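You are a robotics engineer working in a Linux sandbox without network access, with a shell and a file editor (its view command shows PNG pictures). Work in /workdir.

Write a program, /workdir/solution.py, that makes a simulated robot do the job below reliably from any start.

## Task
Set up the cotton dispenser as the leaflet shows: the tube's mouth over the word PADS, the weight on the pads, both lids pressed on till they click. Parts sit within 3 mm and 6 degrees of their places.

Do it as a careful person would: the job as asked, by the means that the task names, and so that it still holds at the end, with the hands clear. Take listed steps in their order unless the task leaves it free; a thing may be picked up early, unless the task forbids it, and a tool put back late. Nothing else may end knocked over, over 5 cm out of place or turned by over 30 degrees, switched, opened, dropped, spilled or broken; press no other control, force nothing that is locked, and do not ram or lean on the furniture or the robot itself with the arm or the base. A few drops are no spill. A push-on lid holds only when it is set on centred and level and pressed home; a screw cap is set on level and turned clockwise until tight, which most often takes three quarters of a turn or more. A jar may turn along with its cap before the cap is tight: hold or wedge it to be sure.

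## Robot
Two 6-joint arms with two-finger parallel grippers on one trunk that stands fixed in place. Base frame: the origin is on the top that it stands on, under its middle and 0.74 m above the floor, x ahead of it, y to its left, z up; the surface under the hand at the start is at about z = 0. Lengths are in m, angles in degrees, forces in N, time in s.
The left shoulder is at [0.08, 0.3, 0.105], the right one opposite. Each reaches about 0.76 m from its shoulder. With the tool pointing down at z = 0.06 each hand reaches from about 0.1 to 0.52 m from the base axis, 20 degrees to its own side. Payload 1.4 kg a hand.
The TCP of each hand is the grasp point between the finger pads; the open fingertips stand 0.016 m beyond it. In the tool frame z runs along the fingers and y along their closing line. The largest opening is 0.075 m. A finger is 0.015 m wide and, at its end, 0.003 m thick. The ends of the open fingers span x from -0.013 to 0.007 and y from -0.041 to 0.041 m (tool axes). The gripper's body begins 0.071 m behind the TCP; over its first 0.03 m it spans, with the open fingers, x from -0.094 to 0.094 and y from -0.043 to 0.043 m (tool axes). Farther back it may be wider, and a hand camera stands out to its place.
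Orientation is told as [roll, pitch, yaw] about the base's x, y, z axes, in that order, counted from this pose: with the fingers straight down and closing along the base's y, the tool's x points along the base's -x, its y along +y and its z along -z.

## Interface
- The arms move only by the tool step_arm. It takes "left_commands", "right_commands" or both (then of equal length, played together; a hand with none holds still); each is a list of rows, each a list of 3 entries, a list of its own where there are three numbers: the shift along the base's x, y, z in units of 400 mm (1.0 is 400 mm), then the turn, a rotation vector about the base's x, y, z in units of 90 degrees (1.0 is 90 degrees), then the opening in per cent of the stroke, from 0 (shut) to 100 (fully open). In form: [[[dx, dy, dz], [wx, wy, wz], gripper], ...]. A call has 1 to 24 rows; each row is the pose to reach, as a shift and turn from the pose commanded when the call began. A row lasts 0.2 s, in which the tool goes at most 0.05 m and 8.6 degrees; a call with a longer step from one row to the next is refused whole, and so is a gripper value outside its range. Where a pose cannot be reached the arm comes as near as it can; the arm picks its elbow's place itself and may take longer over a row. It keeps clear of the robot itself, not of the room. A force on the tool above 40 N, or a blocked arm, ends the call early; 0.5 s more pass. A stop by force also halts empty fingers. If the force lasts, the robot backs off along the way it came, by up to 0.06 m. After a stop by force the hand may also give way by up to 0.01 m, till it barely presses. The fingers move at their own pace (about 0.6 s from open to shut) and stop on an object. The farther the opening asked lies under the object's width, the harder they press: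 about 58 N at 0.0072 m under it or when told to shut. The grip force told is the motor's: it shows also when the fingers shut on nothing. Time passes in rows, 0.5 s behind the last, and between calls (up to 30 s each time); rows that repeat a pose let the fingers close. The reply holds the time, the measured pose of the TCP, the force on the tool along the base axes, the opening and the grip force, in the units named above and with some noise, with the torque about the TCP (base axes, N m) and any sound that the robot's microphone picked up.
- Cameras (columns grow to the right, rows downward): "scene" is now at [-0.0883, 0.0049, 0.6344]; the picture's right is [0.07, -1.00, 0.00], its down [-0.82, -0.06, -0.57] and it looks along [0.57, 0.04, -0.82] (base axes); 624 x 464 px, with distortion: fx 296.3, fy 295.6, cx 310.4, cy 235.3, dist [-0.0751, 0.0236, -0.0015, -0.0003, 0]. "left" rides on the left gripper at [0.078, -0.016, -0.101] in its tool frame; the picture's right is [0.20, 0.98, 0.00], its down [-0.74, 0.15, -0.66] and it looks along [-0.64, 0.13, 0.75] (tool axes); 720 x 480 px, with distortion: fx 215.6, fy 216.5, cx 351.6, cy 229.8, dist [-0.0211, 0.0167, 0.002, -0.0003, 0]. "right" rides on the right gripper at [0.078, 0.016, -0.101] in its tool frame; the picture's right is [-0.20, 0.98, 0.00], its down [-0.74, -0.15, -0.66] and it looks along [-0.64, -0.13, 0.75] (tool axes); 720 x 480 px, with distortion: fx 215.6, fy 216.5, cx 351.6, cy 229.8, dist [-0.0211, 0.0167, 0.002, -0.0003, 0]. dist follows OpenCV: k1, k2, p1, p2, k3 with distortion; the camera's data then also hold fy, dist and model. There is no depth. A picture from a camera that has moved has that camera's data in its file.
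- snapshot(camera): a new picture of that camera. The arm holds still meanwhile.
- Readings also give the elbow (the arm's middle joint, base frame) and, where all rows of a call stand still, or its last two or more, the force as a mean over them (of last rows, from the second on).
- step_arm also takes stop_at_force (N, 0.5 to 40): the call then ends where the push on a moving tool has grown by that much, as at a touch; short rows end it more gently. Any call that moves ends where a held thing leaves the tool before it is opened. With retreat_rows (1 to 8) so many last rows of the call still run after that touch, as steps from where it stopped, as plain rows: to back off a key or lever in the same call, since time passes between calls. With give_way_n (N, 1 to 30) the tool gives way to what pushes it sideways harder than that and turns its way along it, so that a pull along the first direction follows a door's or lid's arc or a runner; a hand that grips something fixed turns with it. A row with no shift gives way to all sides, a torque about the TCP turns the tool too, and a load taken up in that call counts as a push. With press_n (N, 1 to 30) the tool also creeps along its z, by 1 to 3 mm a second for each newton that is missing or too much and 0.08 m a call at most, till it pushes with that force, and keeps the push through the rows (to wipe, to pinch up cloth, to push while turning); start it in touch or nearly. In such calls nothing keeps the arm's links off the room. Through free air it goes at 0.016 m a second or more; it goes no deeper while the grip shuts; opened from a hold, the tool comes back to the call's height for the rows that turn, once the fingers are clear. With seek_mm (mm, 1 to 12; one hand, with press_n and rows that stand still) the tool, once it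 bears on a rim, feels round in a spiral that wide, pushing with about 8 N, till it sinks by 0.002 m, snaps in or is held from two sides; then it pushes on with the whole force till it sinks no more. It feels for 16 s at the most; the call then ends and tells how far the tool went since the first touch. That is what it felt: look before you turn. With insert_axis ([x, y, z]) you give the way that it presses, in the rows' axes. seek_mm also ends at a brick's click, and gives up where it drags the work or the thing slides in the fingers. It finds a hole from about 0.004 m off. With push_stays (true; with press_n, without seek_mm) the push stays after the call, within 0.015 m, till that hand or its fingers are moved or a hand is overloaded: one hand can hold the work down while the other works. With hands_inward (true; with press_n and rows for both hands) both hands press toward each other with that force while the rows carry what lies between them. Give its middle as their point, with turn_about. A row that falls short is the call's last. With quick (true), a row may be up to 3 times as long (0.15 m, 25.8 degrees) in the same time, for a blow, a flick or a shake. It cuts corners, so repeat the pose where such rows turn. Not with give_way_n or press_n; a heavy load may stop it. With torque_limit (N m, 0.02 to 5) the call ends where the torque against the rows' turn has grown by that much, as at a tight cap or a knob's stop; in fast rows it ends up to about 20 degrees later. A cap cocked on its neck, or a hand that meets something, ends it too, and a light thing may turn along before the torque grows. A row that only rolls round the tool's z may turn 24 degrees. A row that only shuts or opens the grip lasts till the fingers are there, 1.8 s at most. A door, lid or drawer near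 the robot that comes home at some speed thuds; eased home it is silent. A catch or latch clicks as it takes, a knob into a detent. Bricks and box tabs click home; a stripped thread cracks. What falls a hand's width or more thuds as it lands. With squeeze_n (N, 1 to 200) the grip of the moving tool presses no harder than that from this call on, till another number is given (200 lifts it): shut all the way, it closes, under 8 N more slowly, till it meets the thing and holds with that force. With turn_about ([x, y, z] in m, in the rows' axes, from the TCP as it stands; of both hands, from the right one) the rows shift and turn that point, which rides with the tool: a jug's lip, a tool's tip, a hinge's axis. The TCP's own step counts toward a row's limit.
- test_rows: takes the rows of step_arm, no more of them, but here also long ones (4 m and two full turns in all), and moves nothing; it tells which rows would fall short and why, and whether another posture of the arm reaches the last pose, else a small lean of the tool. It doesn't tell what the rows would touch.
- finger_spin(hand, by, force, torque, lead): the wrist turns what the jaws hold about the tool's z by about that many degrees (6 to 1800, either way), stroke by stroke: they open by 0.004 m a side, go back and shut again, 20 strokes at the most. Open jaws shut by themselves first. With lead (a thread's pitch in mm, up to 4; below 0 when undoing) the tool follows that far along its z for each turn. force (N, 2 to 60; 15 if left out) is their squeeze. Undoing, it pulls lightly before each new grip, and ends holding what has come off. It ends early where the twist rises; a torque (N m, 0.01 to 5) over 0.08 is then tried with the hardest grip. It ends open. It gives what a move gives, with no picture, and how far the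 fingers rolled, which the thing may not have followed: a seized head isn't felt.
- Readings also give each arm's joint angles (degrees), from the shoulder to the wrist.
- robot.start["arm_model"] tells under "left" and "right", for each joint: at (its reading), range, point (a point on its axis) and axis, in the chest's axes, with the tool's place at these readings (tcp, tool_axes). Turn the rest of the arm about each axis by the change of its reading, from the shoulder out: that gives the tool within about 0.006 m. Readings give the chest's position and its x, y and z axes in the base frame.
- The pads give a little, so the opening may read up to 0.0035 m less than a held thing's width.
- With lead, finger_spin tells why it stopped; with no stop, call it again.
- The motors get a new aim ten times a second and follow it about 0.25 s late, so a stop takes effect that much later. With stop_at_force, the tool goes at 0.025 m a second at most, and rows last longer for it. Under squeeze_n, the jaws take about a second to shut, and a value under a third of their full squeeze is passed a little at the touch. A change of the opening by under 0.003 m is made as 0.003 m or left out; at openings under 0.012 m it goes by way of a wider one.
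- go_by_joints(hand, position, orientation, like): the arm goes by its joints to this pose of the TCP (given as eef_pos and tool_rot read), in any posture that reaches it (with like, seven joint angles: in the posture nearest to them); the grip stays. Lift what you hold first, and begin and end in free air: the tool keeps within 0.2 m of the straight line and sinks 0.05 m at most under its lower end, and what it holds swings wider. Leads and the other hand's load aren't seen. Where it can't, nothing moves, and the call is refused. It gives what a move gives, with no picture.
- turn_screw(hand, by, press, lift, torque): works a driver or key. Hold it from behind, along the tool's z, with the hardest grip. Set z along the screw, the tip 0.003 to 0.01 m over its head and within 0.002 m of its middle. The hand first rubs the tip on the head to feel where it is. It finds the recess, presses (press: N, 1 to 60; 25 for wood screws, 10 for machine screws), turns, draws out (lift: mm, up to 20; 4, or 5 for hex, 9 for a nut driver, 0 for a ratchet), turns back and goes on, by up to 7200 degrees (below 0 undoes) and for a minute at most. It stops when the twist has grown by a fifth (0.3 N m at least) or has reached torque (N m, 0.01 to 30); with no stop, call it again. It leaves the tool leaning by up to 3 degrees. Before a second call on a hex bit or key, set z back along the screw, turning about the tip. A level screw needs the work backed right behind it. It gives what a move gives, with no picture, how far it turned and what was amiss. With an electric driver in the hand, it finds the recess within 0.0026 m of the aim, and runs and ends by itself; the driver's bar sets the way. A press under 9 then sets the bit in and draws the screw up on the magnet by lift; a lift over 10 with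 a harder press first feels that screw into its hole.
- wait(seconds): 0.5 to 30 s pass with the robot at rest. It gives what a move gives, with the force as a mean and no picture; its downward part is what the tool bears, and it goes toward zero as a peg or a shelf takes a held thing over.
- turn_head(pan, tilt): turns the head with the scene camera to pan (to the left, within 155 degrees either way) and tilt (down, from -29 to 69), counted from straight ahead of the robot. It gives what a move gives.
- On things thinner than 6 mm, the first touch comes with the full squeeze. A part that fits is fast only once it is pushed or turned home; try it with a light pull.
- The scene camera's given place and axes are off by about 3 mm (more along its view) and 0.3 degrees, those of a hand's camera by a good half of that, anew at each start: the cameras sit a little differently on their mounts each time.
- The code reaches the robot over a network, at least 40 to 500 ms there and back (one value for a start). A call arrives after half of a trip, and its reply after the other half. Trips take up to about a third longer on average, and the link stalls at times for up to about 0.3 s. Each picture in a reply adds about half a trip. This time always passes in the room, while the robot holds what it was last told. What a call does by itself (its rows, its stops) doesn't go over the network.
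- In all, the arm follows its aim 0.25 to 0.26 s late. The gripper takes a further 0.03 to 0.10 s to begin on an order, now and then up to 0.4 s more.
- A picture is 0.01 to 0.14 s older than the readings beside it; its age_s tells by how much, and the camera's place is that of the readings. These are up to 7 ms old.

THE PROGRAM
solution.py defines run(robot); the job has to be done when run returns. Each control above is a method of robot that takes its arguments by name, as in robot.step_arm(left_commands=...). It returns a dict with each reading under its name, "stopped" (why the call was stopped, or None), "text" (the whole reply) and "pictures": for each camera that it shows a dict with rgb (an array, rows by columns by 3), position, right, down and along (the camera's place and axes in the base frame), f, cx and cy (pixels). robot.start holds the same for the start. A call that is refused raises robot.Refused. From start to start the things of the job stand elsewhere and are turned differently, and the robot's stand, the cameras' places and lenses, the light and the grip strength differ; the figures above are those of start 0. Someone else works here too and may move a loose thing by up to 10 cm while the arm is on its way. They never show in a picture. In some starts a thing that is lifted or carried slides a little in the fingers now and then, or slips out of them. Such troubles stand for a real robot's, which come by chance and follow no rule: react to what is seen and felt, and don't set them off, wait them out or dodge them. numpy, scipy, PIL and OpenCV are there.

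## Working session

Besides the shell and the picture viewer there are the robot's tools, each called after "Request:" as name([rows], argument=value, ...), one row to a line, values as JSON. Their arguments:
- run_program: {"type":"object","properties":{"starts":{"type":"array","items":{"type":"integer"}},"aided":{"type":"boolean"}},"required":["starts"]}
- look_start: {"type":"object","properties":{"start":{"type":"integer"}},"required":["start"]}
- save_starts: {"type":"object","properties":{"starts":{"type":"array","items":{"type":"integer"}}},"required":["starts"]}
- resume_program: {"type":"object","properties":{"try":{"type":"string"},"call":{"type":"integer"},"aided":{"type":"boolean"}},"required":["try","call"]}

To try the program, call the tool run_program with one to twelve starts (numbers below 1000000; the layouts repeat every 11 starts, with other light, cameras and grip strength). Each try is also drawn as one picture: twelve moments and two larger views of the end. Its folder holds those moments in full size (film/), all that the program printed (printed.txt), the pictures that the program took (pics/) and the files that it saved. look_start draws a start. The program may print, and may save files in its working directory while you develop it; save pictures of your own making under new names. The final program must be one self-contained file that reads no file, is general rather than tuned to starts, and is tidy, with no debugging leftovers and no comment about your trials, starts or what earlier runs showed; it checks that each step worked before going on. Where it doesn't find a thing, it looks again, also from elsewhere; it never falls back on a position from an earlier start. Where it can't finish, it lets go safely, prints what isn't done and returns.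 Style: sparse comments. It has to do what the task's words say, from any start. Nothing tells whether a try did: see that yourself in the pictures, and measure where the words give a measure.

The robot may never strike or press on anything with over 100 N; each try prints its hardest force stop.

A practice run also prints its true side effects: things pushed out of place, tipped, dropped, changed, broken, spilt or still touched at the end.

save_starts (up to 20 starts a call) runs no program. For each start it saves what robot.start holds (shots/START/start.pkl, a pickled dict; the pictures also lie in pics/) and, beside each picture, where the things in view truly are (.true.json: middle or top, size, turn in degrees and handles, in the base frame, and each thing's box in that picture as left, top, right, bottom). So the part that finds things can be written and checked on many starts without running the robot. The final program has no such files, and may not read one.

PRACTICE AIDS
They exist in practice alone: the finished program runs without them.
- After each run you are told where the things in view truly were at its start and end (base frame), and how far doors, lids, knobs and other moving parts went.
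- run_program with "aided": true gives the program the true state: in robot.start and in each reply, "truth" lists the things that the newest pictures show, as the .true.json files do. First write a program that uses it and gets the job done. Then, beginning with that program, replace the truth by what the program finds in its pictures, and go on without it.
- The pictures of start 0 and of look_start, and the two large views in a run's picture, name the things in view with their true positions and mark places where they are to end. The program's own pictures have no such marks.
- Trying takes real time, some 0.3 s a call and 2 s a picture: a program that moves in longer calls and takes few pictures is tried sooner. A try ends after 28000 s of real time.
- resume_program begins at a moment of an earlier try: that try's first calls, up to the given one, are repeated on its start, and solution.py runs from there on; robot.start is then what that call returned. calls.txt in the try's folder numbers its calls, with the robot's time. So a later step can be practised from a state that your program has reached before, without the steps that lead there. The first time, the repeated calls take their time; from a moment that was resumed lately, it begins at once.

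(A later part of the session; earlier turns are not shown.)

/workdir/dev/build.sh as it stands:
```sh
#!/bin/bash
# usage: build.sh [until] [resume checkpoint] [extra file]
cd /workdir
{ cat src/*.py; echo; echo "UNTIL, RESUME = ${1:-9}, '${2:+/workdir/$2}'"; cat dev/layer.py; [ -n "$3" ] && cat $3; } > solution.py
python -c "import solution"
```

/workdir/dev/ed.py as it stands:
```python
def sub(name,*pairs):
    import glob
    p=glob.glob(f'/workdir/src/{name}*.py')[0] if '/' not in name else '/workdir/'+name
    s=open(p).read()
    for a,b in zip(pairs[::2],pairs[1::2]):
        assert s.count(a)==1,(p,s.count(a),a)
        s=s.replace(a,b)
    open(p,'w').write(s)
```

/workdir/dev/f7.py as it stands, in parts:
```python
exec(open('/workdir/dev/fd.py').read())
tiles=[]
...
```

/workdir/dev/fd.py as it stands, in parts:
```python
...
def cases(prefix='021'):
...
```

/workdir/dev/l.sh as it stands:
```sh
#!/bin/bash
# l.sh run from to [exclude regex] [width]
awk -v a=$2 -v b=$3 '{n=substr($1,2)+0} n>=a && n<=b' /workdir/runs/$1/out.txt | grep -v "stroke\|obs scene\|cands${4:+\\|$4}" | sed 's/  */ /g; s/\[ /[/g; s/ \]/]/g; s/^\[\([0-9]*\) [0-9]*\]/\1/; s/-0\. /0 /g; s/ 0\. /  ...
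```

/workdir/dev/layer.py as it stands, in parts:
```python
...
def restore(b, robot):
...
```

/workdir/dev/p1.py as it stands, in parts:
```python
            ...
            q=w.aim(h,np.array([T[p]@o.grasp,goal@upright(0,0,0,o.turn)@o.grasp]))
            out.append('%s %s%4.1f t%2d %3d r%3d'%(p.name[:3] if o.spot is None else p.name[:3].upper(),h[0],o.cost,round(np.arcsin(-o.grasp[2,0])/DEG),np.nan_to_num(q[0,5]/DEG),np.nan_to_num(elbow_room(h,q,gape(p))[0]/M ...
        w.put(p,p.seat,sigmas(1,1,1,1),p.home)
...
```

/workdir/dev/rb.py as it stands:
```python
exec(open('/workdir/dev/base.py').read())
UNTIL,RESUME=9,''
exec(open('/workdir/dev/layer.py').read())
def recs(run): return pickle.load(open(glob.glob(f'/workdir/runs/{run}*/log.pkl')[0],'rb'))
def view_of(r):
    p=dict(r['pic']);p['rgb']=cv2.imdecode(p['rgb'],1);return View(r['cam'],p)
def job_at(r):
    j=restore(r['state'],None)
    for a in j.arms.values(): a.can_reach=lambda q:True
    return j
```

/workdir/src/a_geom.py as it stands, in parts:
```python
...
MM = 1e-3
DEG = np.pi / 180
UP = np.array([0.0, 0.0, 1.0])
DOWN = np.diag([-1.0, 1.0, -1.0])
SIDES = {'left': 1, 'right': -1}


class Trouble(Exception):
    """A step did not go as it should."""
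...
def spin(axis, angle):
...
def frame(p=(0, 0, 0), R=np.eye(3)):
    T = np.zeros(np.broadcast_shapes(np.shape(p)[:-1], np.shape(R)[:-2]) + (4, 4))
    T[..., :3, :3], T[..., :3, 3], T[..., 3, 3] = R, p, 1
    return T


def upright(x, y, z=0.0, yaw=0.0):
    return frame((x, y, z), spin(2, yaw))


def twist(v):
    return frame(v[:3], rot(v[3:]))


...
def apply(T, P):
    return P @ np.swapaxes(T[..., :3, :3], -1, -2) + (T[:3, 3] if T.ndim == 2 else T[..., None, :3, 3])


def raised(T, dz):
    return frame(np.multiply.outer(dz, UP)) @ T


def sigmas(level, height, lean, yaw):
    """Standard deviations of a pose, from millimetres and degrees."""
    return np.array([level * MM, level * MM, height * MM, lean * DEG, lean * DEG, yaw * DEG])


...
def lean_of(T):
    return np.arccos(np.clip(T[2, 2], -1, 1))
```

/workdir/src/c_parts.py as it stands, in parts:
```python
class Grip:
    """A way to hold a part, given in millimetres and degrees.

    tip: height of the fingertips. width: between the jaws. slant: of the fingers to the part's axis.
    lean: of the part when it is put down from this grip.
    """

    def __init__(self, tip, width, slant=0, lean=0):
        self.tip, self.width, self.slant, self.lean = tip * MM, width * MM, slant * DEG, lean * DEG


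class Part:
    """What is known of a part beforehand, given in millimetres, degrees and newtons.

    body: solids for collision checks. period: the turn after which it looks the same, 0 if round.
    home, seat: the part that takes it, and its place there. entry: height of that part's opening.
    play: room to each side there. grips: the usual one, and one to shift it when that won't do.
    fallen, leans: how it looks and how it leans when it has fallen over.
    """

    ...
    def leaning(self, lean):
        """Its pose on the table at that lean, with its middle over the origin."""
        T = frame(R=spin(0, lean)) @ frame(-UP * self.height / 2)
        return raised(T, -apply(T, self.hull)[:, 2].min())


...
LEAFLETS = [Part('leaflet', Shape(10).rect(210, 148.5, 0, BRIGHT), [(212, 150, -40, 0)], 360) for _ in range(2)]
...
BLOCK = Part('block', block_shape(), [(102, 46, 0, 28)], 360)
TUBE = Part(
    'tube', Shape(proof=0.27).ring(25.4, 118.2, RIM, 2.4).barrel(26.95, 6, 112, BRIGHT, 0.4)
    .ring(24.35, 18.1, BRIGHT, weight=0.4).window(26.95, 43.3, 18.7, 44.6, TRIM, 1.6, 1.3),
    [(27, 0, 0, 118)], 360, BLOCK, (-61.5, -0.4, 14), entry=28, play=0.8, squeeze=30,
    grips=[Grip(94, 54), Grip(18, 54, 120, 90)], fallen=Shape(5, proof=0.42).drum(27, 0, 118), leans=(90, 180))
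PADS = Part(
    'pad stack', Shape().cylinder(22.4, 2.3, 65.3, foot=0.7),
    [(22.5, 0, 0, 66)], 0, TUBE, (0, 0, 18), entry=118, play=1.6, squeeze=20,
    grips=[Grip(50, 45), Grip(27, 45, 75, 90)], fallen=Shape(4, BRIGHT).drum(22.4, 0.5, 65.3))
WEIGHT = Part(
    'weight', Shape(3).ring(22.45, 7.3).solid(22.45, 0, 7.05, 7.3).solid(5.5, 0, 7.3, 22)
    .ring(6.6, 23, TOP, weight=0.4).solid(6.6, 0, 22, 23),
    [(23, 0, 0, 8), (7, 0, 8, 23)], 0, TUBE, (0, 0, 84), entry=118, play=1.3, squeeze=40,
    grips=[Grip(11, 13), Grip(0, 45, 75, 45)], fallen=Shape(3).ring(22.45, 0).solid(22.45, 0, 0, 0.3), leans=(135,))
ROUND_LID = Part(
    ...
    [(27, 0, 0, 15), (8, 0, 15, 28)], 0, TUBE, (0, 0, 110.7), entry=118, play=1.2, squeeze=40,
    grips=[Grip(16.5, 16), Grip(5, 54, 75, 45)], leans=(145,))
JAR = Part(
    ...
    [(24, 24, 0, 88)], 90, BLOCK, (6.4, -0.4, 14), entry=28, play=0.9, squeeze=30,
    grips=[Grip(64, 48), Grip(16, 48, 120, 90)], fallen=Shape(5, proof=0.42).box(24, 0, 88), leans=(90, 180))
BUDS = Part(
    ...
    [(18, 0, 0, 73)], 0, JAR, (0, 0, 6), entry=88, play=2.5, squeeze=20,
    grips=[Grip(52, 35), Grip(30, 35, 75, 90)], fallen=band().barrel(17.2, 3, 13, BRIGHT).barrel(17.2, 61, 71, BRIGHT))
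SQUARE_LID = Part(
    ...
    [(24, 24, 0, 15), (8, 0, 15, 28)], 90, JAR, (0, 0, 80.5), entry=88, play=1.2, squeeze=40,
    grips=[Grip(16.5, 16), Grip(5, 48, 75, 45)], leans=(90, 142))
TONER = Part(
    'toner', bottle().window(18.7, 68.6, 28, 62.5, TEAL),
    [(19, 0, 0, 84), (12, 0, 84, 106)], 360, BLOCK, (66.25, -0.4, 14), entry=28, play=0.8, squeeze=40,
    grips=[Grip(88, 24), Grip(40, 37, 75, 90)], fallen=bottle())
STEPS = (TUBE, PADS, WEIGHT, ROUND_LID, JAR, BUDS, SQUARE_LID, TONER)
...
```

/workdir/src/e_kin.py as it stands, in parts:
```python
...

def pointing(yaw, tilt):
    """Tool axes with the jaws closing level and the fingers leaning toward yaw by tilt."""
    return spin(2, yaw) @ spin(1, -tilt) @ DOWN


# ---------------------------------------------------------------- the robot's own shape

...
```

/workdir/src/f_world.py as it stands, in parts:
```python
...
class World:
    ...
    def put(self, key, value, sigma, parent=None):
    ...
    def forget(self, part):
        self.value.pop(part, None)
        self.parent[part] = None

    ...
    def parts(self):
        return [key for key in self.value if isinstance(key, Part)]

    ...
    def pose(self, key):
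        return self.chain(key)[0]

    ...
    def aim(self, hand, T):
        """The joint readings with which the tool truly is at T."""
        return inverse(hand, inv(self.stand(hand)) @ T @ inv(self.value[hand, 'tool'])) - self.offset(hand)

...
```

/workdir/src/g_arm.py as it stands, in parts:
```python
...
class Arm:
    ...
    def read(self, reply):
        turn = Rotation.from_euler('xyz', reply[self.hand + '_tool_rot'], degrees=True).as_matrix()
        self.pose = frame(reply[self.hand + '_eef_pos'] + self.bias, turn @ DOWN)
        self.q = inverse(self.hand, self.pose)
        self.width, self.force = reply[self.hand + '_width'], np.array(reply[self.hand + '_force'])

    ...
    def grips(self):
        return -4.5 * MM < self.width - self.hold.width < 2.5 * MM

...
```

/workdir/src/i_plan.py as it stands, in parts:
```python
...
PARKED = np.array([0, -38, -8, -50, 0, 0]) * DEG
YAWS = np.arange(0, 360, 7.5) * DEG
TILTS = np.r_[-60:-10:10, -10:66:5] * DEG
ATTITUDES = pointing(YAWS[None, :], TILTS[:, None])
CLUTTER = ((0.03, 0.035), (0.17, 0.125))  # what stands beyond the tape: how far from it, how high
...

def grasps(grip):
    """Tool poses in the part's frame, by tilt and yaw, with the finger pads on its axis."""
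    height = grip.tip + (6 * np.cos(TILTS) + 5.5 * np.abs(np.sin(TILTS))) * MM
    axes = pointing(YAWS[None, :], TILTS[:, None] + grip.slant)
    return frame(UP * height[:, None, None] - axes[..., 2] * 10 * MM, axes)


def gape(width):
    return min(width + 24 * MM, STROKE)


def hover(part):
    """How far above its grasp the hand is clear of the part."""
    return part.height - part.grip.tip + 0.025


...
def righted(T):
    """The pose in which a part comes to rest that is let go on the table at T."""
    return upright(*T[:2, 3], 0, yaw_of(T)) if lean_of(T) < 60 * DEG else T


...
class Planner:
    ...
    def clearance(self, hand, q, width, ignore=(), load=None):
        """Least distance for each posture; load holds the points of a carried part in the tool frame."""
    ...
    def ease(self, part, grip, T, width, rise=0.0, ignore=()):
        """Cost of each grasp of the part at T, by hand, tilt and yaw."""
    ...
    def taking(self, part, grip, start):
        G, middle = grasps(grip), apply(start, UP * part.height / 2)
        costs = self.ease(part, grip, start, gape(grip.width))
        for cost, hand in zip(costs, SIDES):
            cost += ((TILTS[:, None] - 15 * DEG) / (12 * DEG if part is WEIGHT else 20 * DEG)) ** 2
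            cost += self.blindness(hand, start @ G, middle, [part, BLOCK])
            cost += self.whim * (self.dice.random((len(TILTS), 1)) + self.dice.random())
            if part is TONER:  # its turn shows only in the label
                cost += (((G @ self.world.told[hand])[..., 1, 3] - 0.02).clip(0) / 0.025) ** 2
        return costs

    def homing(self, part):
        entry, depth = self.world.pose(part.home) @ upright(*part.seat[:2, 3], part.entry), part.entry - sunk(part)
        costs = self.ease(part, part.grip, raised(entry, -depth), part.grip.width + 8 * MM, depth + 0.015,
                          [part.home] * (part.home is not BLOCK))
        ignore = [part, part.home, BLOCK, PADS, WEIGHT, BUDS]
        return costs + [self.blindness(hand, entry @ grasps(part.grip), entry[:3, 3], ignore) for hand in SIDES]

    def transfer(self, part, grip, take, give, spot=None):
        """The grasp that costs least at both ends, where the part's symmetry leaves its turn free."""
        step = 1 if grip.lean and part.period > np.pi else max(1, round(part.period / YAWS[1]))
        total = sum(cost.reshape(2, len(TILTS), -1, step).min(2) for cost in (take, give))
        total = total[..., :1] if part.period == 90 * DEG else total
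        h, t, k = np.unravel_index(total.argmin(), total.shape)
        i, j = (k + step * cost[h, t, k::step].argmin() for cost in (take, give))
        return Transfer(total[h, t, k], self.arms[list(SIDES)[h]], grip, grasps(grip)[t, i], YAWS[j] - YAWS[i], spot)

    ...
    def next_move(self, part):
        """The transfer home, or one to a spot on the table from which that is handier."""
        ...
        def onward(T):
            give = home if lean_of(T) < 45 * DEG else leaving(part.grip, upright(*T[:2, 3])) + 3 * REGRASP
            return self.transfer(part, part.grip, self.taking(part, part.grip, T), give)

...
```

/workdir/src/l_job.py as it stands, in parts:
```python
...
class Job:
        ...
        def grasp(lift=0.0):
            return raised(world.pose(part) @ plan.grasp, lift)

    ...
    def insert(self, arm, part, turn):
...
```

```bash
cd /workdir; sed -i 's/gape(p))/gape(p.grip.width))/' dev/p1.py; cat > dev/p3.py <<'E'
# plan feasibility for dropped parts
exec(open('dev/fd.py').read())
rng=np.random.default_rng(1)
for c in cases():
    p=c['part'];t=c['t'];j=job_at(c['pics'][0]);w=j.world
    lean=t.get('tilt',0)*DEG
    for o in w.parts():
        if o in STEPS and o is not p and lean_of(w.pose(o))>.5: w.forget(o)
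    if p.home is not BLOCK: w.put(p.home,p.home.seat,sigmas(1,1,1,1),BLOCK)
    T=upright(*t['centre'][:2],0,rng.uniform(0,6.28))@p.leaning(lean);T=raised(T,t['centre'][2]-apply(T,UP*p.height/2)[2]) 
    out=[];t0=time.time()
    for k in range(4):
        w.put(p,T,sigmas(1,1,1,1))
        try: o=j.planner.next_move(p)
        except Trouble as e: out.append('FAIL');break
        out.append('%s%.1f g%d t%d'%(o.arm.hand[0],o.cost,p.grips.index(o.grip),round(np.arctan2(-o.grasp[2,0],-o.grasp[2,2])/DEG)))
        if o.spot is None: break
        T=righted(o.spot@upright(0,0,0,o.turn))
    print(c['run'],p.name[:6],t['centre'],round(lean/DEG),' > '.join(out),'%.0fs'%(time.time()-t0),flush=True)
E
(python dev/p1.py > /tmp/p1.txt 2>&1 &) ; python dev/p3.py; cat /tmp/p1.txt
```

```text
23 tube [0.277, 0.348, 0.027] 90 l16.9 g1 t80 > r7.6 g0 t50 > l0.1 g0 t15 14s
23 pad st [0.539, 0.409, 0.022] 89 l10.3 g1 t70 > l6.2 g0 t55 > l0.1 g0 t20 21s
23 weight [0.25, 0.283, 0.012] 0 l0.0 g0 t15 0s
23 round  [0.248, 0.413, 0.014] 0 l0.9 g0 t30 0s
23 jar [0.354, -0.205, 0.024] 90 FAIL 0s
23 bud sh [0.363, -0.21, 0.085] 0 r1.4 g0 t35 0s
23 square [0.219, -0.238, 0.014] 0 l1.6 g0 t35 0s
23 toner [0.278, -0.081, 0.019] 90 r4.5 g1 t125 > l15.0 g0 t-50 > r2.9 g0 t30 52s
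24 pad st [0.354, 0.29, 0.022] 90 l15.1 g0 t-50 > l0.1 g0 t20 13s
24 weight [0.168, 0.234, 0.012] 0 l0.2 g0 t15 0s
24 round  [0.205, 0.375, 0.014] 0 l0.1 g0 t15 0s
24 jar [0.332, -0.152, 0.024] 90 r7.5 g0 t65 > r2.9 g0 t35 12s
24 bud sh [0.401, -0.276, 0.018] 90 r5.2 g1 t120 > r4.9 g0 t55 > r1.3 g0 t35 20s
24 square [0.17, -0.099, 0.024] 90 l3.9 g1 t95 > r1.1 g0 t25 15s
24 toner [0.245, -0.164, 0.019] 90 r31.3 g0 t65 > l3.0 g0 t20 29s
25 pad st [0.512, 0.404, 0.022] 89 FAIL 0s
25 weight [0.265, 0.376, 0.012] 135 FAIL 1s
25 round  [0.207, 0.437, 0.014] 0 l0.1 g0 t20 0s
25 jar [0.216, 0.206, 0.024] 90 l10.0 g1 t80 > l5.6 g0 t50 > r3.8 g0 t50 16s
25 bud sh [0.296, 0.061, 0.018] 90 FAIL 0s
25 square [0.307, -0.007, 0.016] 142 l21.6 g1 t100 > l0.2 g0 t15 4s
25 toner [0.415, -0.032, 0.019] 90 r4.7 g1 t125 > l15.8 g0 t-50 > r3.5 g0 t35 41s
26 pad st [0.402, 0.436, 0.022] 89 l5.7 g1 t125 > r13.3 g0 t-50 > l0.1 g0 t20 16s
26 weight [0.225, 0.109, 0.012] 0 l0.0 g0 t15 0s
26 round  [0.367, 0.263, 0.014] 0 l4.5 g0 t45 0s
26 bud sh [0.247, -0.109, 0.018] 90 r16.4 g0 t-50 > l1.7 g0 t15 32s
26 square [0.176, -0.146, 0.014] 0 l0.9 g0 t15 0s
26 toner [0.369, -0.237, 0.019] 90 r4.4 g1 t125 > l15.7 g0 t-50 > r2.6 g0 t30 47s
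27 pad st [0.378, 0.353, 0.022] 90 l3.4 g1 t100 > r6.9 g0 t50 > l1.3 g0 t25 17s
27 weight [0.114, 0.319, 0.012] 0 FAIL 0s
27 round  [0.266, 0.377, 0.014] 0 l0.0 g0 t15 0s
27 bud sh [0.394, -0.022, 0.037] 0 r1.1 g0 t35 0s
27 square [0.177, 0.129, 0.014] 0 l0.2 g0 t15 0s
27 toner [0.211, -0.049, 0.019] 90 l22.2 g0 t-60 > r2.3 g0 t25 24s
28 tube [0.283, 0.309, 0.027] 90 l19.3 g0 t-60 > l1.6 g0 t15 12s
28 pad st [0.249, 0.205, 0.022] 90 l4.3 g0 t50 > l0.1 g0 t20 8s
28 weight [0.182, 0.235, 0.012] 0 l0.3 g0 t15 0s
28 round  [0.315, 0.432, 0.016] 145 FAIL 0s
28 bud sh [0.487, -0.315, 0.018] 90 r2.7 g1 t95 > r5.6 g0 t55 > r1.1 g0 t35 20s
28 square [0.348, 0.042, 0.042] 0 r5.5 g0 t45 11s
28 toner [0.378, -0.189, 0.019] 90 r14.9 g0 t-50 > r0.5 g0 t20 20s
29 tube [0.429, 0.342, 0.027] 90 l17.2 g0 t-60 > l1.3 g0 t20 7s
29 pad st [0.442, 0.526, 0.022] 89 l10.7 g1 t105 > r11.2 g0 t-40 > l0.3 g0 t25 15s
29 weight [0.136, 0.384, 0.012] 0 l5.5 g0 t10 0s
29 round  [0.246, 0.445, 0.014] 0 l0.1 g0 t20 0s
29 bud sh [0.143, -0.142, 0.018] 90 r9.2 g0 t65 > l2.7 g0 t30 17s
29 square [0.129, 0.006, 0.014] 0 l0.0 g0 t15 0s
29 toner [0.369, -0.029, 0.053] 0 r1.7 g0 t35 0s
30 tube [0.331, 0.395, 0.027] 90 FAIL 2s
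30 pad st [0.355, 0.448, 0.033] 0 l5.1 g0 t50 0s
30 weight [0.276, 0.281, 0.012] 0 l0.0 g0 t15 0s
30 round  [0.305, 0.301, 0.018] 13 l0.1 g0 t20 0s
30 bud sh [0.384, -0.269, 0.018] 90 r7.1 g1 t130 > r7.3 g0 t60 > r1.4 g0 t35 16s
30 square [0.345, -0.165, 0.014] 0 r1.0 g0 t30 0s
30 toner [0.394, 0.007, 0.019] 90 l24.2 g1 t95 > r14.0 g0 t-50 > r1.4 g0 t25 29s
0 0.50 -0.31 tub l 0.7 t15  38 r135|pad l 0.1 t20  16 r 16|wei l 0.4 t15  25 r 19|ROU l 0.7 t 0  23 r 15|jar r 0.9 t30 -16 r211|bud r 1.1 t35   0 r136|squ l 1.1 t25 -15 r124|ton r 3.5 t30  60 r210
1 0.49 -0.31 tub l 0.1 t15  10 r116|pad l 0.1 t20   1 r170|wei l 0.3 t15  14 r 21|rou l 0.1 t20  15 r 17|jar r 1.0 t30 -14 r187|bud r 1.1 t35  -3 r 60|squ l 2.4 t30 -42 r190|ton r 2.9 t25  48 r185
2 0.49 -0.31 tub l 0.0 t15   5 r 56|pad l 1.0 t30 -20 r 16|wei l 0.5 t15  33 r 20|rou l 0.3 t15  34 r 23|jar r 3.6 t40   2 r130|bud r 1.5 t35  -1 r 55|squ l 2.3 t20 -31 r 95|ton r 1.5 t25  43 r178
3 0.60 -0.21 tub l 0.2 t15  21 r146|pad l 1.2 t25 -58 r214|wei l 0.7 t10  30 r 17|jar r 5.8 t45  77 r184|bud r 3.8 t45 -31 r 20|squ l 0.7 t15 -26 r137|ton r 2.2 t35  54 r217
4 0.50 -0.31 tub l 0.0 t15  -1 r117|pad l 0.6 t25 -13 r 80|wei l 0.4 t15  23 r 25|rou l 0.1 t15  16 r 27|jar r 6.7 t50  22 r134|bud r 2.0 t40  -2 r 15|squ l 1.3 t20 -14 r 73|ton r 2.0 t30  37 r168
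5 0.50 -0.31 tub l 0.1 t15   9 r106|pad l 0.1 t20  -2 r 19|WEI l 2.2 t 0  25 r 14|jar r 1.2 t30 -27 r137|bud r 1.1 t35  -1 r 74|squ l 0.7 t15 -12 r 49|ton r 2.2 t25  68 r207
6 0.48 -0.32 tub l 0.1 t15  16 r125|pad l 2.4 t35  69 r159|wei l 0.5 t15  34 r 17|rou l 0.2 t20  19 r 16|jar r 1.6 t30 -15 r152|bud r 1.1 t35   0 r126|squ l 1.1 t25   9 r122|ton r 2.8 t25  53 r189
7 0.64 -0.16 tub l 0.0 t15   8 r141|pad l 0.3 t25   0 r184|wei l 8.4 t10  29 r  4|rou l 0.1 t20   0 r 28|jar r 3.8 t45 -37 r151|bud l 3.4 t40   1 r 43|squ l 0.5 t15  -1 r 15|ton r 1.9 t40  21 r121
8 0.49 -0.31 tub l 0.3 t15 -23 r100|pad l 0.2 t20 -17 r 79|wei l 0.3 t15   9 r 16|ROU l 1.0 t 0  24 r 13|jar r 3.0 t35 -32 r240|bud r 1.4 t35   3 r 25|squ r 1.3 t30  13 r 75|ton r 1.5 t25  48 r185
9 0.50 -0.31 tub l 0.0 t15  -1 r135|pad l 1.4 t25  65 r103|wei l 0.3 t15  19 r 21|ROU l 1.4 t-5  24 r 14|jar r 3.4 t40  41 r194|bud r 2.4 t35 -39 r 16|squ l 1.4 t20 -35 r175|ton r 1.6 t25  53 r188
10 0.54 -0.26 tub l 0.0 t15 -11 r119|pad l 0.1 t20   0 r144|wei l 0.5 t15  31 r 22|rou l 0.0 t15   8 r 16|jar r 1.8 t25 -35 r162|BUD r 0.4 t 5 -23 r 15|squ r 1.0 t25 -15 r 20|ton r 1.7 t25  65 r169
7.1372764110565186
```

```bash
cd /workdir; dev/build.sh 1 runs/023_start31/ck_57.pkl
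```

```text
(no output)
```

Request:
resume_program(try="runs/023_start31", call=57, aided=true)

```text
start 31: the program ran to its end; ended at 199 s after 22 calls; force stops 0; side effects: none; picture: runs/024_start31/film.png
truly, at the start (base frame, m): dispenser block middle [0.39, 0.106, 0.014], turned -81.0 degrees; pad tube middle [0.459, 0.312, 0.059], turned -52.0 degrees; cotton pad stack middle [0.269, 0.415, 0.033], turned -114.0 degrees; steel weight middle [0.206, 0.197, 0.012], turned -128.0 degrees; square bud jar middle [0.424, -0.131, 0.044], turned -115.0 degrees; cotton bud sheaf middle [0.198, -0.226, 0.037], turned -75.0 degrees; toner bottle middle [0.448, -0.254, 0.053], turned -84.0 degrees; round bamboo lid middle [0.162, 0.31, 0.014], turned -76.0 degrees; square bamboo lid middle [0.255, -0.121, 0.014], turned -101.0 degrees; wipe drawer middle [0.445, -0.372, 0.015], turned -89.0 degrees; wipe drawer middle [0.29, -0.37, 0.015], turned -92.0 degrees; wipe drawer middle [0.285, -0.46, 0.015], turned -88.0 degrees; green unit frame middle [0.388, -0.555, 0.059], turned -90.0 degrees; dispenser leaflet middle [0.594, 0.025, 0.133], turned -88.0 degrees; drawer unit leaflet middle [0.599, -0.645, 0.133], turned -90.0 degrees
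truly, at the end (base frame, m): dispenser block middle [0.39, 0.106, 0.014], turned -81.0 degrees; pad tube middle [0.405, 0.339, 0.027], turned 52.0 degrees; cotton pad stack middle [0.269, 0.415, 0.033], turned -114.0 degrees; steel weight middle [0.206, 0.197, 0.012], turned -128.0 degrees; square bud jar middle [0.424, -0.131, 0.044], turned -115.0 degrees; cotton bud sheaf middle [0.198, -0.226, 0.037], turned -75.0 degrees; toner bottle middle [0.448, -0.254, 0.053], turned -84.0 degrees; round bamboo lid middle [0.162, 0.31, 0.014], turned -76.0 degrees; square bamboo lid middle [0.255, -0.121, 0.014], turned -101.0 degrees
Setback: no arm can bring the tube to its place.
Setback: no arm can bring the tube to its place.
Setback: no arm can bring the tube to its place.
Setback: no arm can bring the tube to its place.
Setback: no arm can bring the tube to its place.
Setback: no arm can bring the tube to its place.
Setback: no arm can bring the tube to its place.
Setback: no arm can bring the tube to its place.
```

```bash
cd /workdir; cat > /tmp/t.py <<'E'
exec(open('dev/rb.py').read())
j=restore(open('runs/023_start31/ck_57.pkl','rb').read(),None)
p=j.planner;part=TUBE;start=j.world.pose(part);print(p.wall,p.tape)
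grip=part.grips[1];G=grasps(grip);clear=hover(part)
hand='left'
lev=np.abs((start@G)[...,2,1])<0.1
for t in range(0,12):
    for k in np.where(lev[t])[0]:
        T=start@G[t,k]
        if T[2,2]<0:
            q=j.world.aim(hand,T[None]);print(round(TILTS[t]/DEG)+120,k,q/DEG,[(o.name[:4],round(float(p.clearance(hand,q,gape(grip.width),[x for x in j.world.parts() if x is not o])[0])*1000)) for o in (PADS,BLOCK,LEAFLETS[0],TONER)])
E
python /tmp/t.py
```

```text
0.4950000000000001 -0.3179999999999997
60 12 [[ 19.06   7.77  39.48 -65.11 -24.58 124.39]] [('pad ', 28), ('bloc', 28), ('leaf', 28), ('tone', 28)]
70 12 [[ 15.14   9.13  32.15 -54.18 -15.65 126.25]] [('pad ', 29), ('bloc', 29), ('leaf', 29), ('tone', 29)]
80 12 [[ 11.12  12.4   23.99 -43.69  -7.3  129.01]] [('pad ', 30), ('bloc', 30), ('leaf', 30), ('tone', 30)]
90 12 [[  7.23  17.33  14.97 -33.14   0.26 132.47]] [('pad ', 30), ('bloc', 30), ('leaf', 30), ('tone', 30)]
100 12 [[  3.62  23.73   5.04 -22.2    6.92 136.5 ]] [('pad ', 30), ('bloc', 30), ('leaf', 12), ('tone', 30)]
110 12 [[  0.39  31.45  -5.95 -10.61  12.62 141.  ]] [('pad ', 29), ('bloc', 29), ('leaf', -6), ('tone', 29)]
115 12 [[ -1.07  35.8  -11.94  -4.49  15.11 143.39]] [('pad ', 29), ('bloc', 29), ('leaf', -11), ('tone', 29)]
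120 12 [[ -2.43  40.48 -18.34   1.89  17.36 145.87]] [('pad ', 29), ('bloc', 29), ('leaf', -15), ('tone', 29)]
125 12 [[ -3.6   45.32 -24.89   8.42  19.41 148.35]] [('pad ', 29), ('bloc', 29), ('leaf', -18), ('tone', 29)]
130 12 [[ -4.68  50.57 -32.04  15.31  21.24 150.9 ]] [('pad ', 29), ('bloc', 29), ('leaf', -20), ('tone', 29)]
135 12 [[ -5.66  56.37 -40.12  22.72  22.85 153.52]] [('pad ', 29), ('bloc', 29), ('leaf', -24), ('tone', 29)]
140 12 [[ -6.55  63.09 -49.92  31.06  24.24 156.19]] [('pad ', 20), ('bloc', 20), ('leaf', -33), ('tone', 20)]
```

```bash
cd /workdir; python - <<'E'
import sys,re; sys.path.insert(0,'dev')
from ed import sub
s=open('src/c_parts.py').read()
a=s.index('class Grip');b=s.index('class Part')
s=s[:a]+'''class Grip:
    """A way to hold a part, given in millimetres and degrees.

    tip: height of the fingertips. width: between the jaws. lean: of the part when it is put down.
    slant, spread: the best angle between the fingers and the part's axis, and its latitude.
    grasps: tool poses in the part's frame, by slant and yaw, with the finger pads on that axis.
    """

    def __init__(self, tip, width, lean=0, slant=15, spread=20):
        self.tip, self.width, self.lean = tip * MM, width * MM, lean * DEG
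        slants = np.r_[-180:-40:10, 50:180:10] * DEG if lean else TILTS
        self.costs = (((np.abs(slants) if lean else slants)[:, None] / DEG - slant) / spread) ** 2
        height = (tip + 6 * np.cos(slants) + 5.5 * np.abs(np.sin(slants))) * MM
        axes = pointing(YAWS, slants[:, None])
        self.grasps = frame(UP * height[:, None, None] - axes[..., 2] * 10 * MM, axes)


'''+s[b:]
open('src/c_parts.py','w').write(s)
sub('c_','Grip(18, 54, 120, 90)','Grip(18, 54, 90, 120, 40)','Grip(27, 45, 75, 90)','Grip(27, 45, 90, 90)','[Grip(11, 13), Grip(0, 45, 75, 45)]','[Grip(11, 13, spread=12), Grip(0, 45, 45, 90)]',
'Grip(5, 54, 75, 45)','Grip(5, 54, 45, 90)','Grip(16, 48, 120, 90)','Grip(16, 48, 90, 120, 40)','Grip(30, 35, 75, 90)','Grip(30, 35, 90, 90)','Grip(5, 48, 75, 45)','Grip(5, 48, 45, 90)','Grip(40, 37, 75, 90)','Grip(40, 37, 90, 90)')
pt='''def pointing(yaw, tilt):
    """Tool axes with the jaws closing level and the fingers leaning toward yaw by tilt."""
    return spin(2, yaw) @ spin(1, -tilt) @ DOWN


'''
sub('e_',pt,'')
sub('a_','def twist(v):',pt+'def twist(v):',"SIDES = {'left': 1, 'right': -1}\n","SIDES = {'left': 1, 'right': -1}\nYAWS = np.arange(0, 360, 7.5) * DEG\nTILTS = np.r_[-60:-10:10, -10:66:5] * DEG\n")
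s=open('src/i_plan.py').read()
a=s.index('def grasps');b=s.index('def gape')
s=s[:a]+s[b:]
s=s.replace('grasps(grip)','grip.grasps').replace('grasps(part.grip)','part.grip.grasps')
open('src/i_plan.py','w').write(s)
sub('i_','''YAWS = np.arange(0, 360, 7.5) * DEG
TILTS = np.r_[-60:-10:10, -10:66:5] * DEG
ATTITUDES = pointing(YAWS[None, :], TILTS[:, None])''','ATTITUDES = pointing(YAWS, TILTS[:, None])',
'''        costs = self.ease(part, grip, start, gape(grip.width))
''','''        costs = self.ease(part, grip, start, gape(grip.width)) + grip.costs
''','''            cost += ((TILTS[:, None] - 15 * DEG) / (12 * DEG if part is WEIGHT else 20 * DEG)) ** 2
''','','self.dice.random((len(TILTS), 1))','self.dice.random(grip.costs.shape)','cost.reshape(2, len(TILTS), -1, step)','cost.reshape(2, len(grip.costs), -1, step)',
'''            give = home if lean_of(T) < 45 * DEG else''','''            give = home if lean_of(T) < 45 * DEG else''')
E
grep -n "slant\|grasps(" src/*.py | grep -v "^src/c_"; dev/build.sh 1 runs/023_start31/ck_57.pkl
```

```text
(no output)
```

Request:
resume_program(try="runs/023_start31", call=57, aided=true)

```text
start 31: the program ran to its end; ended at 176 s after 1 calls; force stops 0; side effects: none; picture: runs/025_start31/film.png
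truly, at the start (base frame, m): dispenser block middle [0.39, 0.106, 0.014], turned -81.0 degrees; pad tube middle [0.459, 0.312, 0.059], turned -52.0 degrees; cotton pad stack middle [0.269, 0.415, 0.033], turned -114.0 degrees; steel weight middle [0.206, 0.197, 0.012], turned -128.0 degrees; square bud jar middle [0.424, -0.131, 0.044], turned -115.0 degrees; cotton bud sheaf middle [0.198, -0.226, 0.037], turned -75.0 degrees; toner bottle middle [0.448, -0.254, 0.053], turned -84.0 degrees; round bamboo lid middle [0.162, 0.31, 0.014], turned -76.0 degrees; square bamboo lid middle [0.255, -0.121, 0.014], turned -101.0 degrees; wipe drawer middle [0.445, -0.372, 0.015], turned -89.0 degrees; wipe drawer middle [0.29, -0.37, 0.015], turned -92.0 degrees; wipe drawer middle [0.285, -0.46, 0.015], turned -88.0 degrees; green unit frame middle [0.388, -0.555, 0.059], turned -90.0 degrees; dispenser leaflet middle [0.594, 0.025, 0.133], turned -88.0 degrees; drawer unit leaflet middle [0.599, -0.645, 0.133], turned -90.0 degrees
truly, at the end (base frame, m): dispenser block middle [0.39, 0.106, 0.014], turned -81.0 degrees; pad tube middle [0.405, 0.339, 0.027], turned 52.0 degrees; cotton pad stack middle [0.269, 0.415, 0.033], turned -114.0 degrees; steel weight middle [0.206, 0.197, 0.012], turned -128.0 degrees; square bud jar middle [0.424, -0.131, 0.044], turned -115.0 degrees; cotton bud sheaf middle [0.198, -0.226, 0.037], turned -75.0 degrees; toner bottle middle [0.448, -0.254, 0.053], turned -84.0 degrees; round bamboo lid middle [0.162, 0.31, 0.014], turned -76.0 degrees; square bamboo lid middle [0.255, -0.121, 0.014], turned -101.0 degrees
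~^^^^^^^^^^^^
  File "solution.py", line 1592, in pick
    arm.grip(gape(arm.hold.width))
    ~~~~~~~~^^^^^^^^^^^^^^^^^^^^^^
  File "solution.py", line 1875, in <lambda>
    setattr(cls, name, lambda s, *a, **k: f(lambda: orig(s, *a, **k), s, *a, **k))
                                          ~^^^^^^^^^^^^^^^^^^^^^^^^^^^^^^^^^^^^^^
  File "solution.py", line 1914, in _
    go(); L('   grip', a, 'width %.1f' % (s.width / MM), D.last[s.hand + '_grip_force'])
                                                         ~~~~~~^^^^^^^^^^^^^^^^^^^^^^^^
TypeError: 'NoneType' object is not subscriptable
```

```bash
cd /workdir; sed -i "s/D.last\[s.hand + '_grip_force'\]/D.last and D.last[s.hand + '_grip_force']/" dev/layer.py; dev/build.sh 1 runs/023_start31/ck_57.pkl
```

```text
(no output)
```

Request:
resume_program(try="runs/023_start31", call=57, aided=true)

```text
start 31: the program ran to its end; ended at 324 s after 81 calls; force stops 0; side effects: none; picture: runs/026_start31/film.png
truly, at the start (base frame, m): dispenser block middle [0.39, 0.106, 0.014], turned -81.0 degrees; pad tube middle [0.459, 0.312, 0.059], turned -52.0 degrees; cotton pad stack middle [0.269, 0.415, 0.033], turned -114.0 degrees; steel weight middle [0.206, 0.197, 0.012], turned -128.0 degrees; square bud jar middle [0.424, -0.131, 0.044], turned -115.0 degrees; cotton bud sheaf middle [0.198, -0.226, 0.037], turned -75.0 degrees; toner bottle middle [0.448, -0.254, 0.053], turned -84.0 degrees; round bamboo lid middle [0.162, 0.31, 0.014], turned -76.0 degrees; square bamboo lid middle [0.255, -0.121, 0.014], turned -101.0 degrees; wipe drawer middle [0.445, -0.372, 0.015], turned -89.0 degrees; wipe drawer middle [0.29, -0.37, 0.015], turned -92.0 degrees; wipe drawer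 middle [0.285, -0.46, 0.015], turned -88.0 degrees; green unit frame middle [0.388, -0.555, 0.059], turned -90.0 degrees; dispenser leaflet middle [0.594, 0.025, 0.133], turned -88.0 degrees; drawer unit leaflet middle [0.599, -0.645, 0.133], turned -90.0 degrees
truly, at the end (base frame, m): dispenser block middle [0.39, 0.106, 0.014], turned -81.0 degrees; pad tube middle [0.381, 0.166, 0.073], turned -82.0 degrees; cotton pad stack middle [0.269, 0.415, 0.033], turned -114.0 degrees; steel weight middle [0.206, 0.197, 0.012], turned -128.0 degrees; square bud jar middle [0.424, -0.131, 0.044], turned -115.0 degrees; cotton bud sheaf middle [0.198, -0.226, 0.037], turned -75.0 degrees; toner bottle middle [0.448, -0.254, 0.053], turned -84.0 degrees; round bamboo lid middle [0.162, 0.31, 0.014], turned -76.0 degrees; square bamboo lid middle [0.255, -0.121, 0.014], turned -101.0 degrees; dispenser leaflet middle [0.594, 0.025, 0.133], turned -88.0 degrees
```

```bash
cd /workdir; dev/l.sh 026_start31 0 400 "None d\|block True\|follow" 150 | head -90
```

```text
57 == step tube real 4s
58 == pick tube real 9s
58 grip (0.075,) width 74.5 None
61 obs left tube True q0.69 s16 n69 q0.69 s2 n69 d [1.9 2.6 0.9 0.2 0.2 -1.1] err [-5. 3.5 -0.6] 0.2
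63 obs left tube True q0.69 s2 n66 q0.69 s2 n66 d [0.2 0 0.6 0.1 0 -0.] err [-4.9 3.5 -0.3] 0.2
63 trim [-0.03 0.76 -5.88 0.19 -0.57 0.44] -> [-0.03 0.76 -5.88 0.19 -0.57 0.44]
64 bow 1.07 push 0 moved [0.05 1.27 -0.12 0.13 -0.07 0.05] F [-1.6 -0.8 -1.9]
64 lower rest [-0.26 -0.61 -1.38 -0.26 0.9 -0.34]
66 grip (0, 30) width 53.2 26.1
67 == set_down tube real 29s
70 obs left tube True q0.74 s1 n48 q0.75 s0 n48 d [-0.6 0.4 0.4 -0.1 0 -0.2] err [-2.1 1.9 0.8] 1.0
72 bow 0.69 push 0 moved [0.13 0.37 0.11 -0.16 -0.15 -0.03] F [0.2 -1.5 -1.]
72 lower rest [-0.47 0.32 0.75 -0.1 0.53 -0.43]
73 grip (0.075,) width 75.1 0.1
75 == pick tube real 62s
75 grip (0.075,) width 75.1 0.0
78 obs left tube True q0.55 s9 n94 q0.45 s8 n93 d [0. -1.7 1.5 5.2 0 2.6] err [-2. 0.8 -1.] 1.2
80 obs left tube True q0.57 s3 n69 q0.57 s2 n69 d [-0.1 0.5 0.7 -0.2 0 -0.1] err [-1.8 1.3 -0.7] 1.2
81 trim [1.2 -2.48 -5. -0.9 -1.1 -0.01] -> [-0.7 -0.05 -6.28 -0.52 -0.66 0.22]
82 bow 1.61 push 0 moved [0.08 1.6 -0.01 -0.03 0.03 0.06] F [2.8 -1.1 -1.7]
82 lower rest [1.1 0.4 -0.28 0.56 0.73 -0.06]
84 grip (0, 30) width 52.1 27.5
85 == set_down tube real 90s
89 obs left tube True q0.57 s9 n99 q0.63 s2 n101 d [-2.7 -0.1 2.1 0.3 0.8 -3.2] err [-2.5 2.8 2.3] -2.4
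91 bow 0.48 push 0 moved [0.03 0.06 0.01 -0.08 0 -0.08] F [0.6 1.4 -2.7]
92 bow 0.66 push 0 moved [0.06 0.07 0.05 -0.04 0.21 -0.11] F [1.1 1.4 -1.]
93 bow 0.90 push 0 moved [-0.05 0.36 0.01 -0.04 0.65 0.01] F [0.9 0.9 -0.6]
93 lower rest [-0.31 -1.39 1.48 0.14 0.15 -0.23]
94 grip (0.075,) width 75.1 0.0
96 == pick tube real 122s
96 grip (0.075,) width 75.1 0.1
100 obs left tube True q0.74 s2 n162 q0.74 s1 n162 d [0.5 -0.6 0.8 -0.1 0.1 2.4] err [-1.7 2. 0.1] 0.2
102 obs left tube True q0.74 s0 n162 q0.74 s0 n162 d [-0.1 0.1 0.3 0 0 -0.] err [-1.7 2. 0.1] 0.2
103 trim [1.81 -0.94 -1.77 -0.47 -0.59 -0.22] -> [-0.47 0.55 -2.13 -0.27 0.09 0.12]
104 bow 0.43 push 0 moved [-0.05 0.25 0.19 -0.13 0.03 -0.03] F [-1.8 0.8 -1.1]
104 lower rest [0.17 -0.46 -0.36 0.28 -0.12 -0.18]
106 grip (0, 30) width 53.5 27.0
107 == insert tube real 144s
110 obs left tube True q0.57 s0 n141 q0.56 s0 n142 d [-0.3 -0.4 0 0 0 0.2] err [-3.3 2.9 1.] 0.4
118 trim [1.94 -0.2 -4.33 -0.29 -1.08 0.02] -> [-0.34 0.3 -4.79 -0.23 -0.72 0.07]
119 obs left tube True q0.56 s0 n142 q0.57 s0 n142 d [-0.1 0 0.1 0 0. 0.] err [-3.1 3.4 1.2] 0.7
127 trim [0.08 0.83 -5.17 -0.37 -0.84 0.18] -> [2.29 0.03 -5.6 -0.56 -1.18 0.03]
128 obs left tube True q0.55 s0 n142 q0.55 s0 n143 d [0 0 0 0 0. 0.] err [-3. 3.2 0.8] 0.9
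131 trim [2.47 -0.45 -5.77 -0.76 -1.26 0.04] -> [0.02 0.25 -6.45 -0.49 -0.92 0.77]
132 obs left tube True q0.56 s0 n142 q0.56 s0 n142 d [0 0 0. 0 0 -0.] err [-3.2 3.4 1.2] 0.0
132 trim [0.33 0.5 -6.24 -0.61 -0.93 0.89] -> [0.33 0.5 -6.24 -0.61 -0.93 0.89]
133 bow 1.98 push 0 moved [-0.05 2. 0.19 -0.26 0.12 0.01] F [1. -0.1 -1.7]
133 lower rest [-0.85 0.22 -1.72 1.03 1.7 -0.87]
134 lower rest [-0.43 -0.13 0.78 0.16 -0.06 -0.07]
135 obs left tube True q0.59 s0 n140 q0.59 s0 n140 d [0. 0 0. 0 0 0.] err [-3.7 3.6 1.3] 0.8
136 grip (0.062,) width 62.4 0.0
138 obs left tube True q0.60 s2 n160 d [-0.4 0.1 1.3 0.5 -0.1 -0.] err [-3.5 3.3 1.] 0.7
138 == true in block [-60.7 0.5 59.] yaw -1.0 est in home [-61.59 -0.64 15.02 0.17 0.37 -0.2]
138 == step pad stack real 210s
138 END real 210s
```

```bash
cd /workdir; { cat dev/x2.py; echo "X.share = 0.33; D.most = 14"; } > /tmp/x.py; dev/build.sh 9 "" /tmp/x.py
```

```text
(no output)
```

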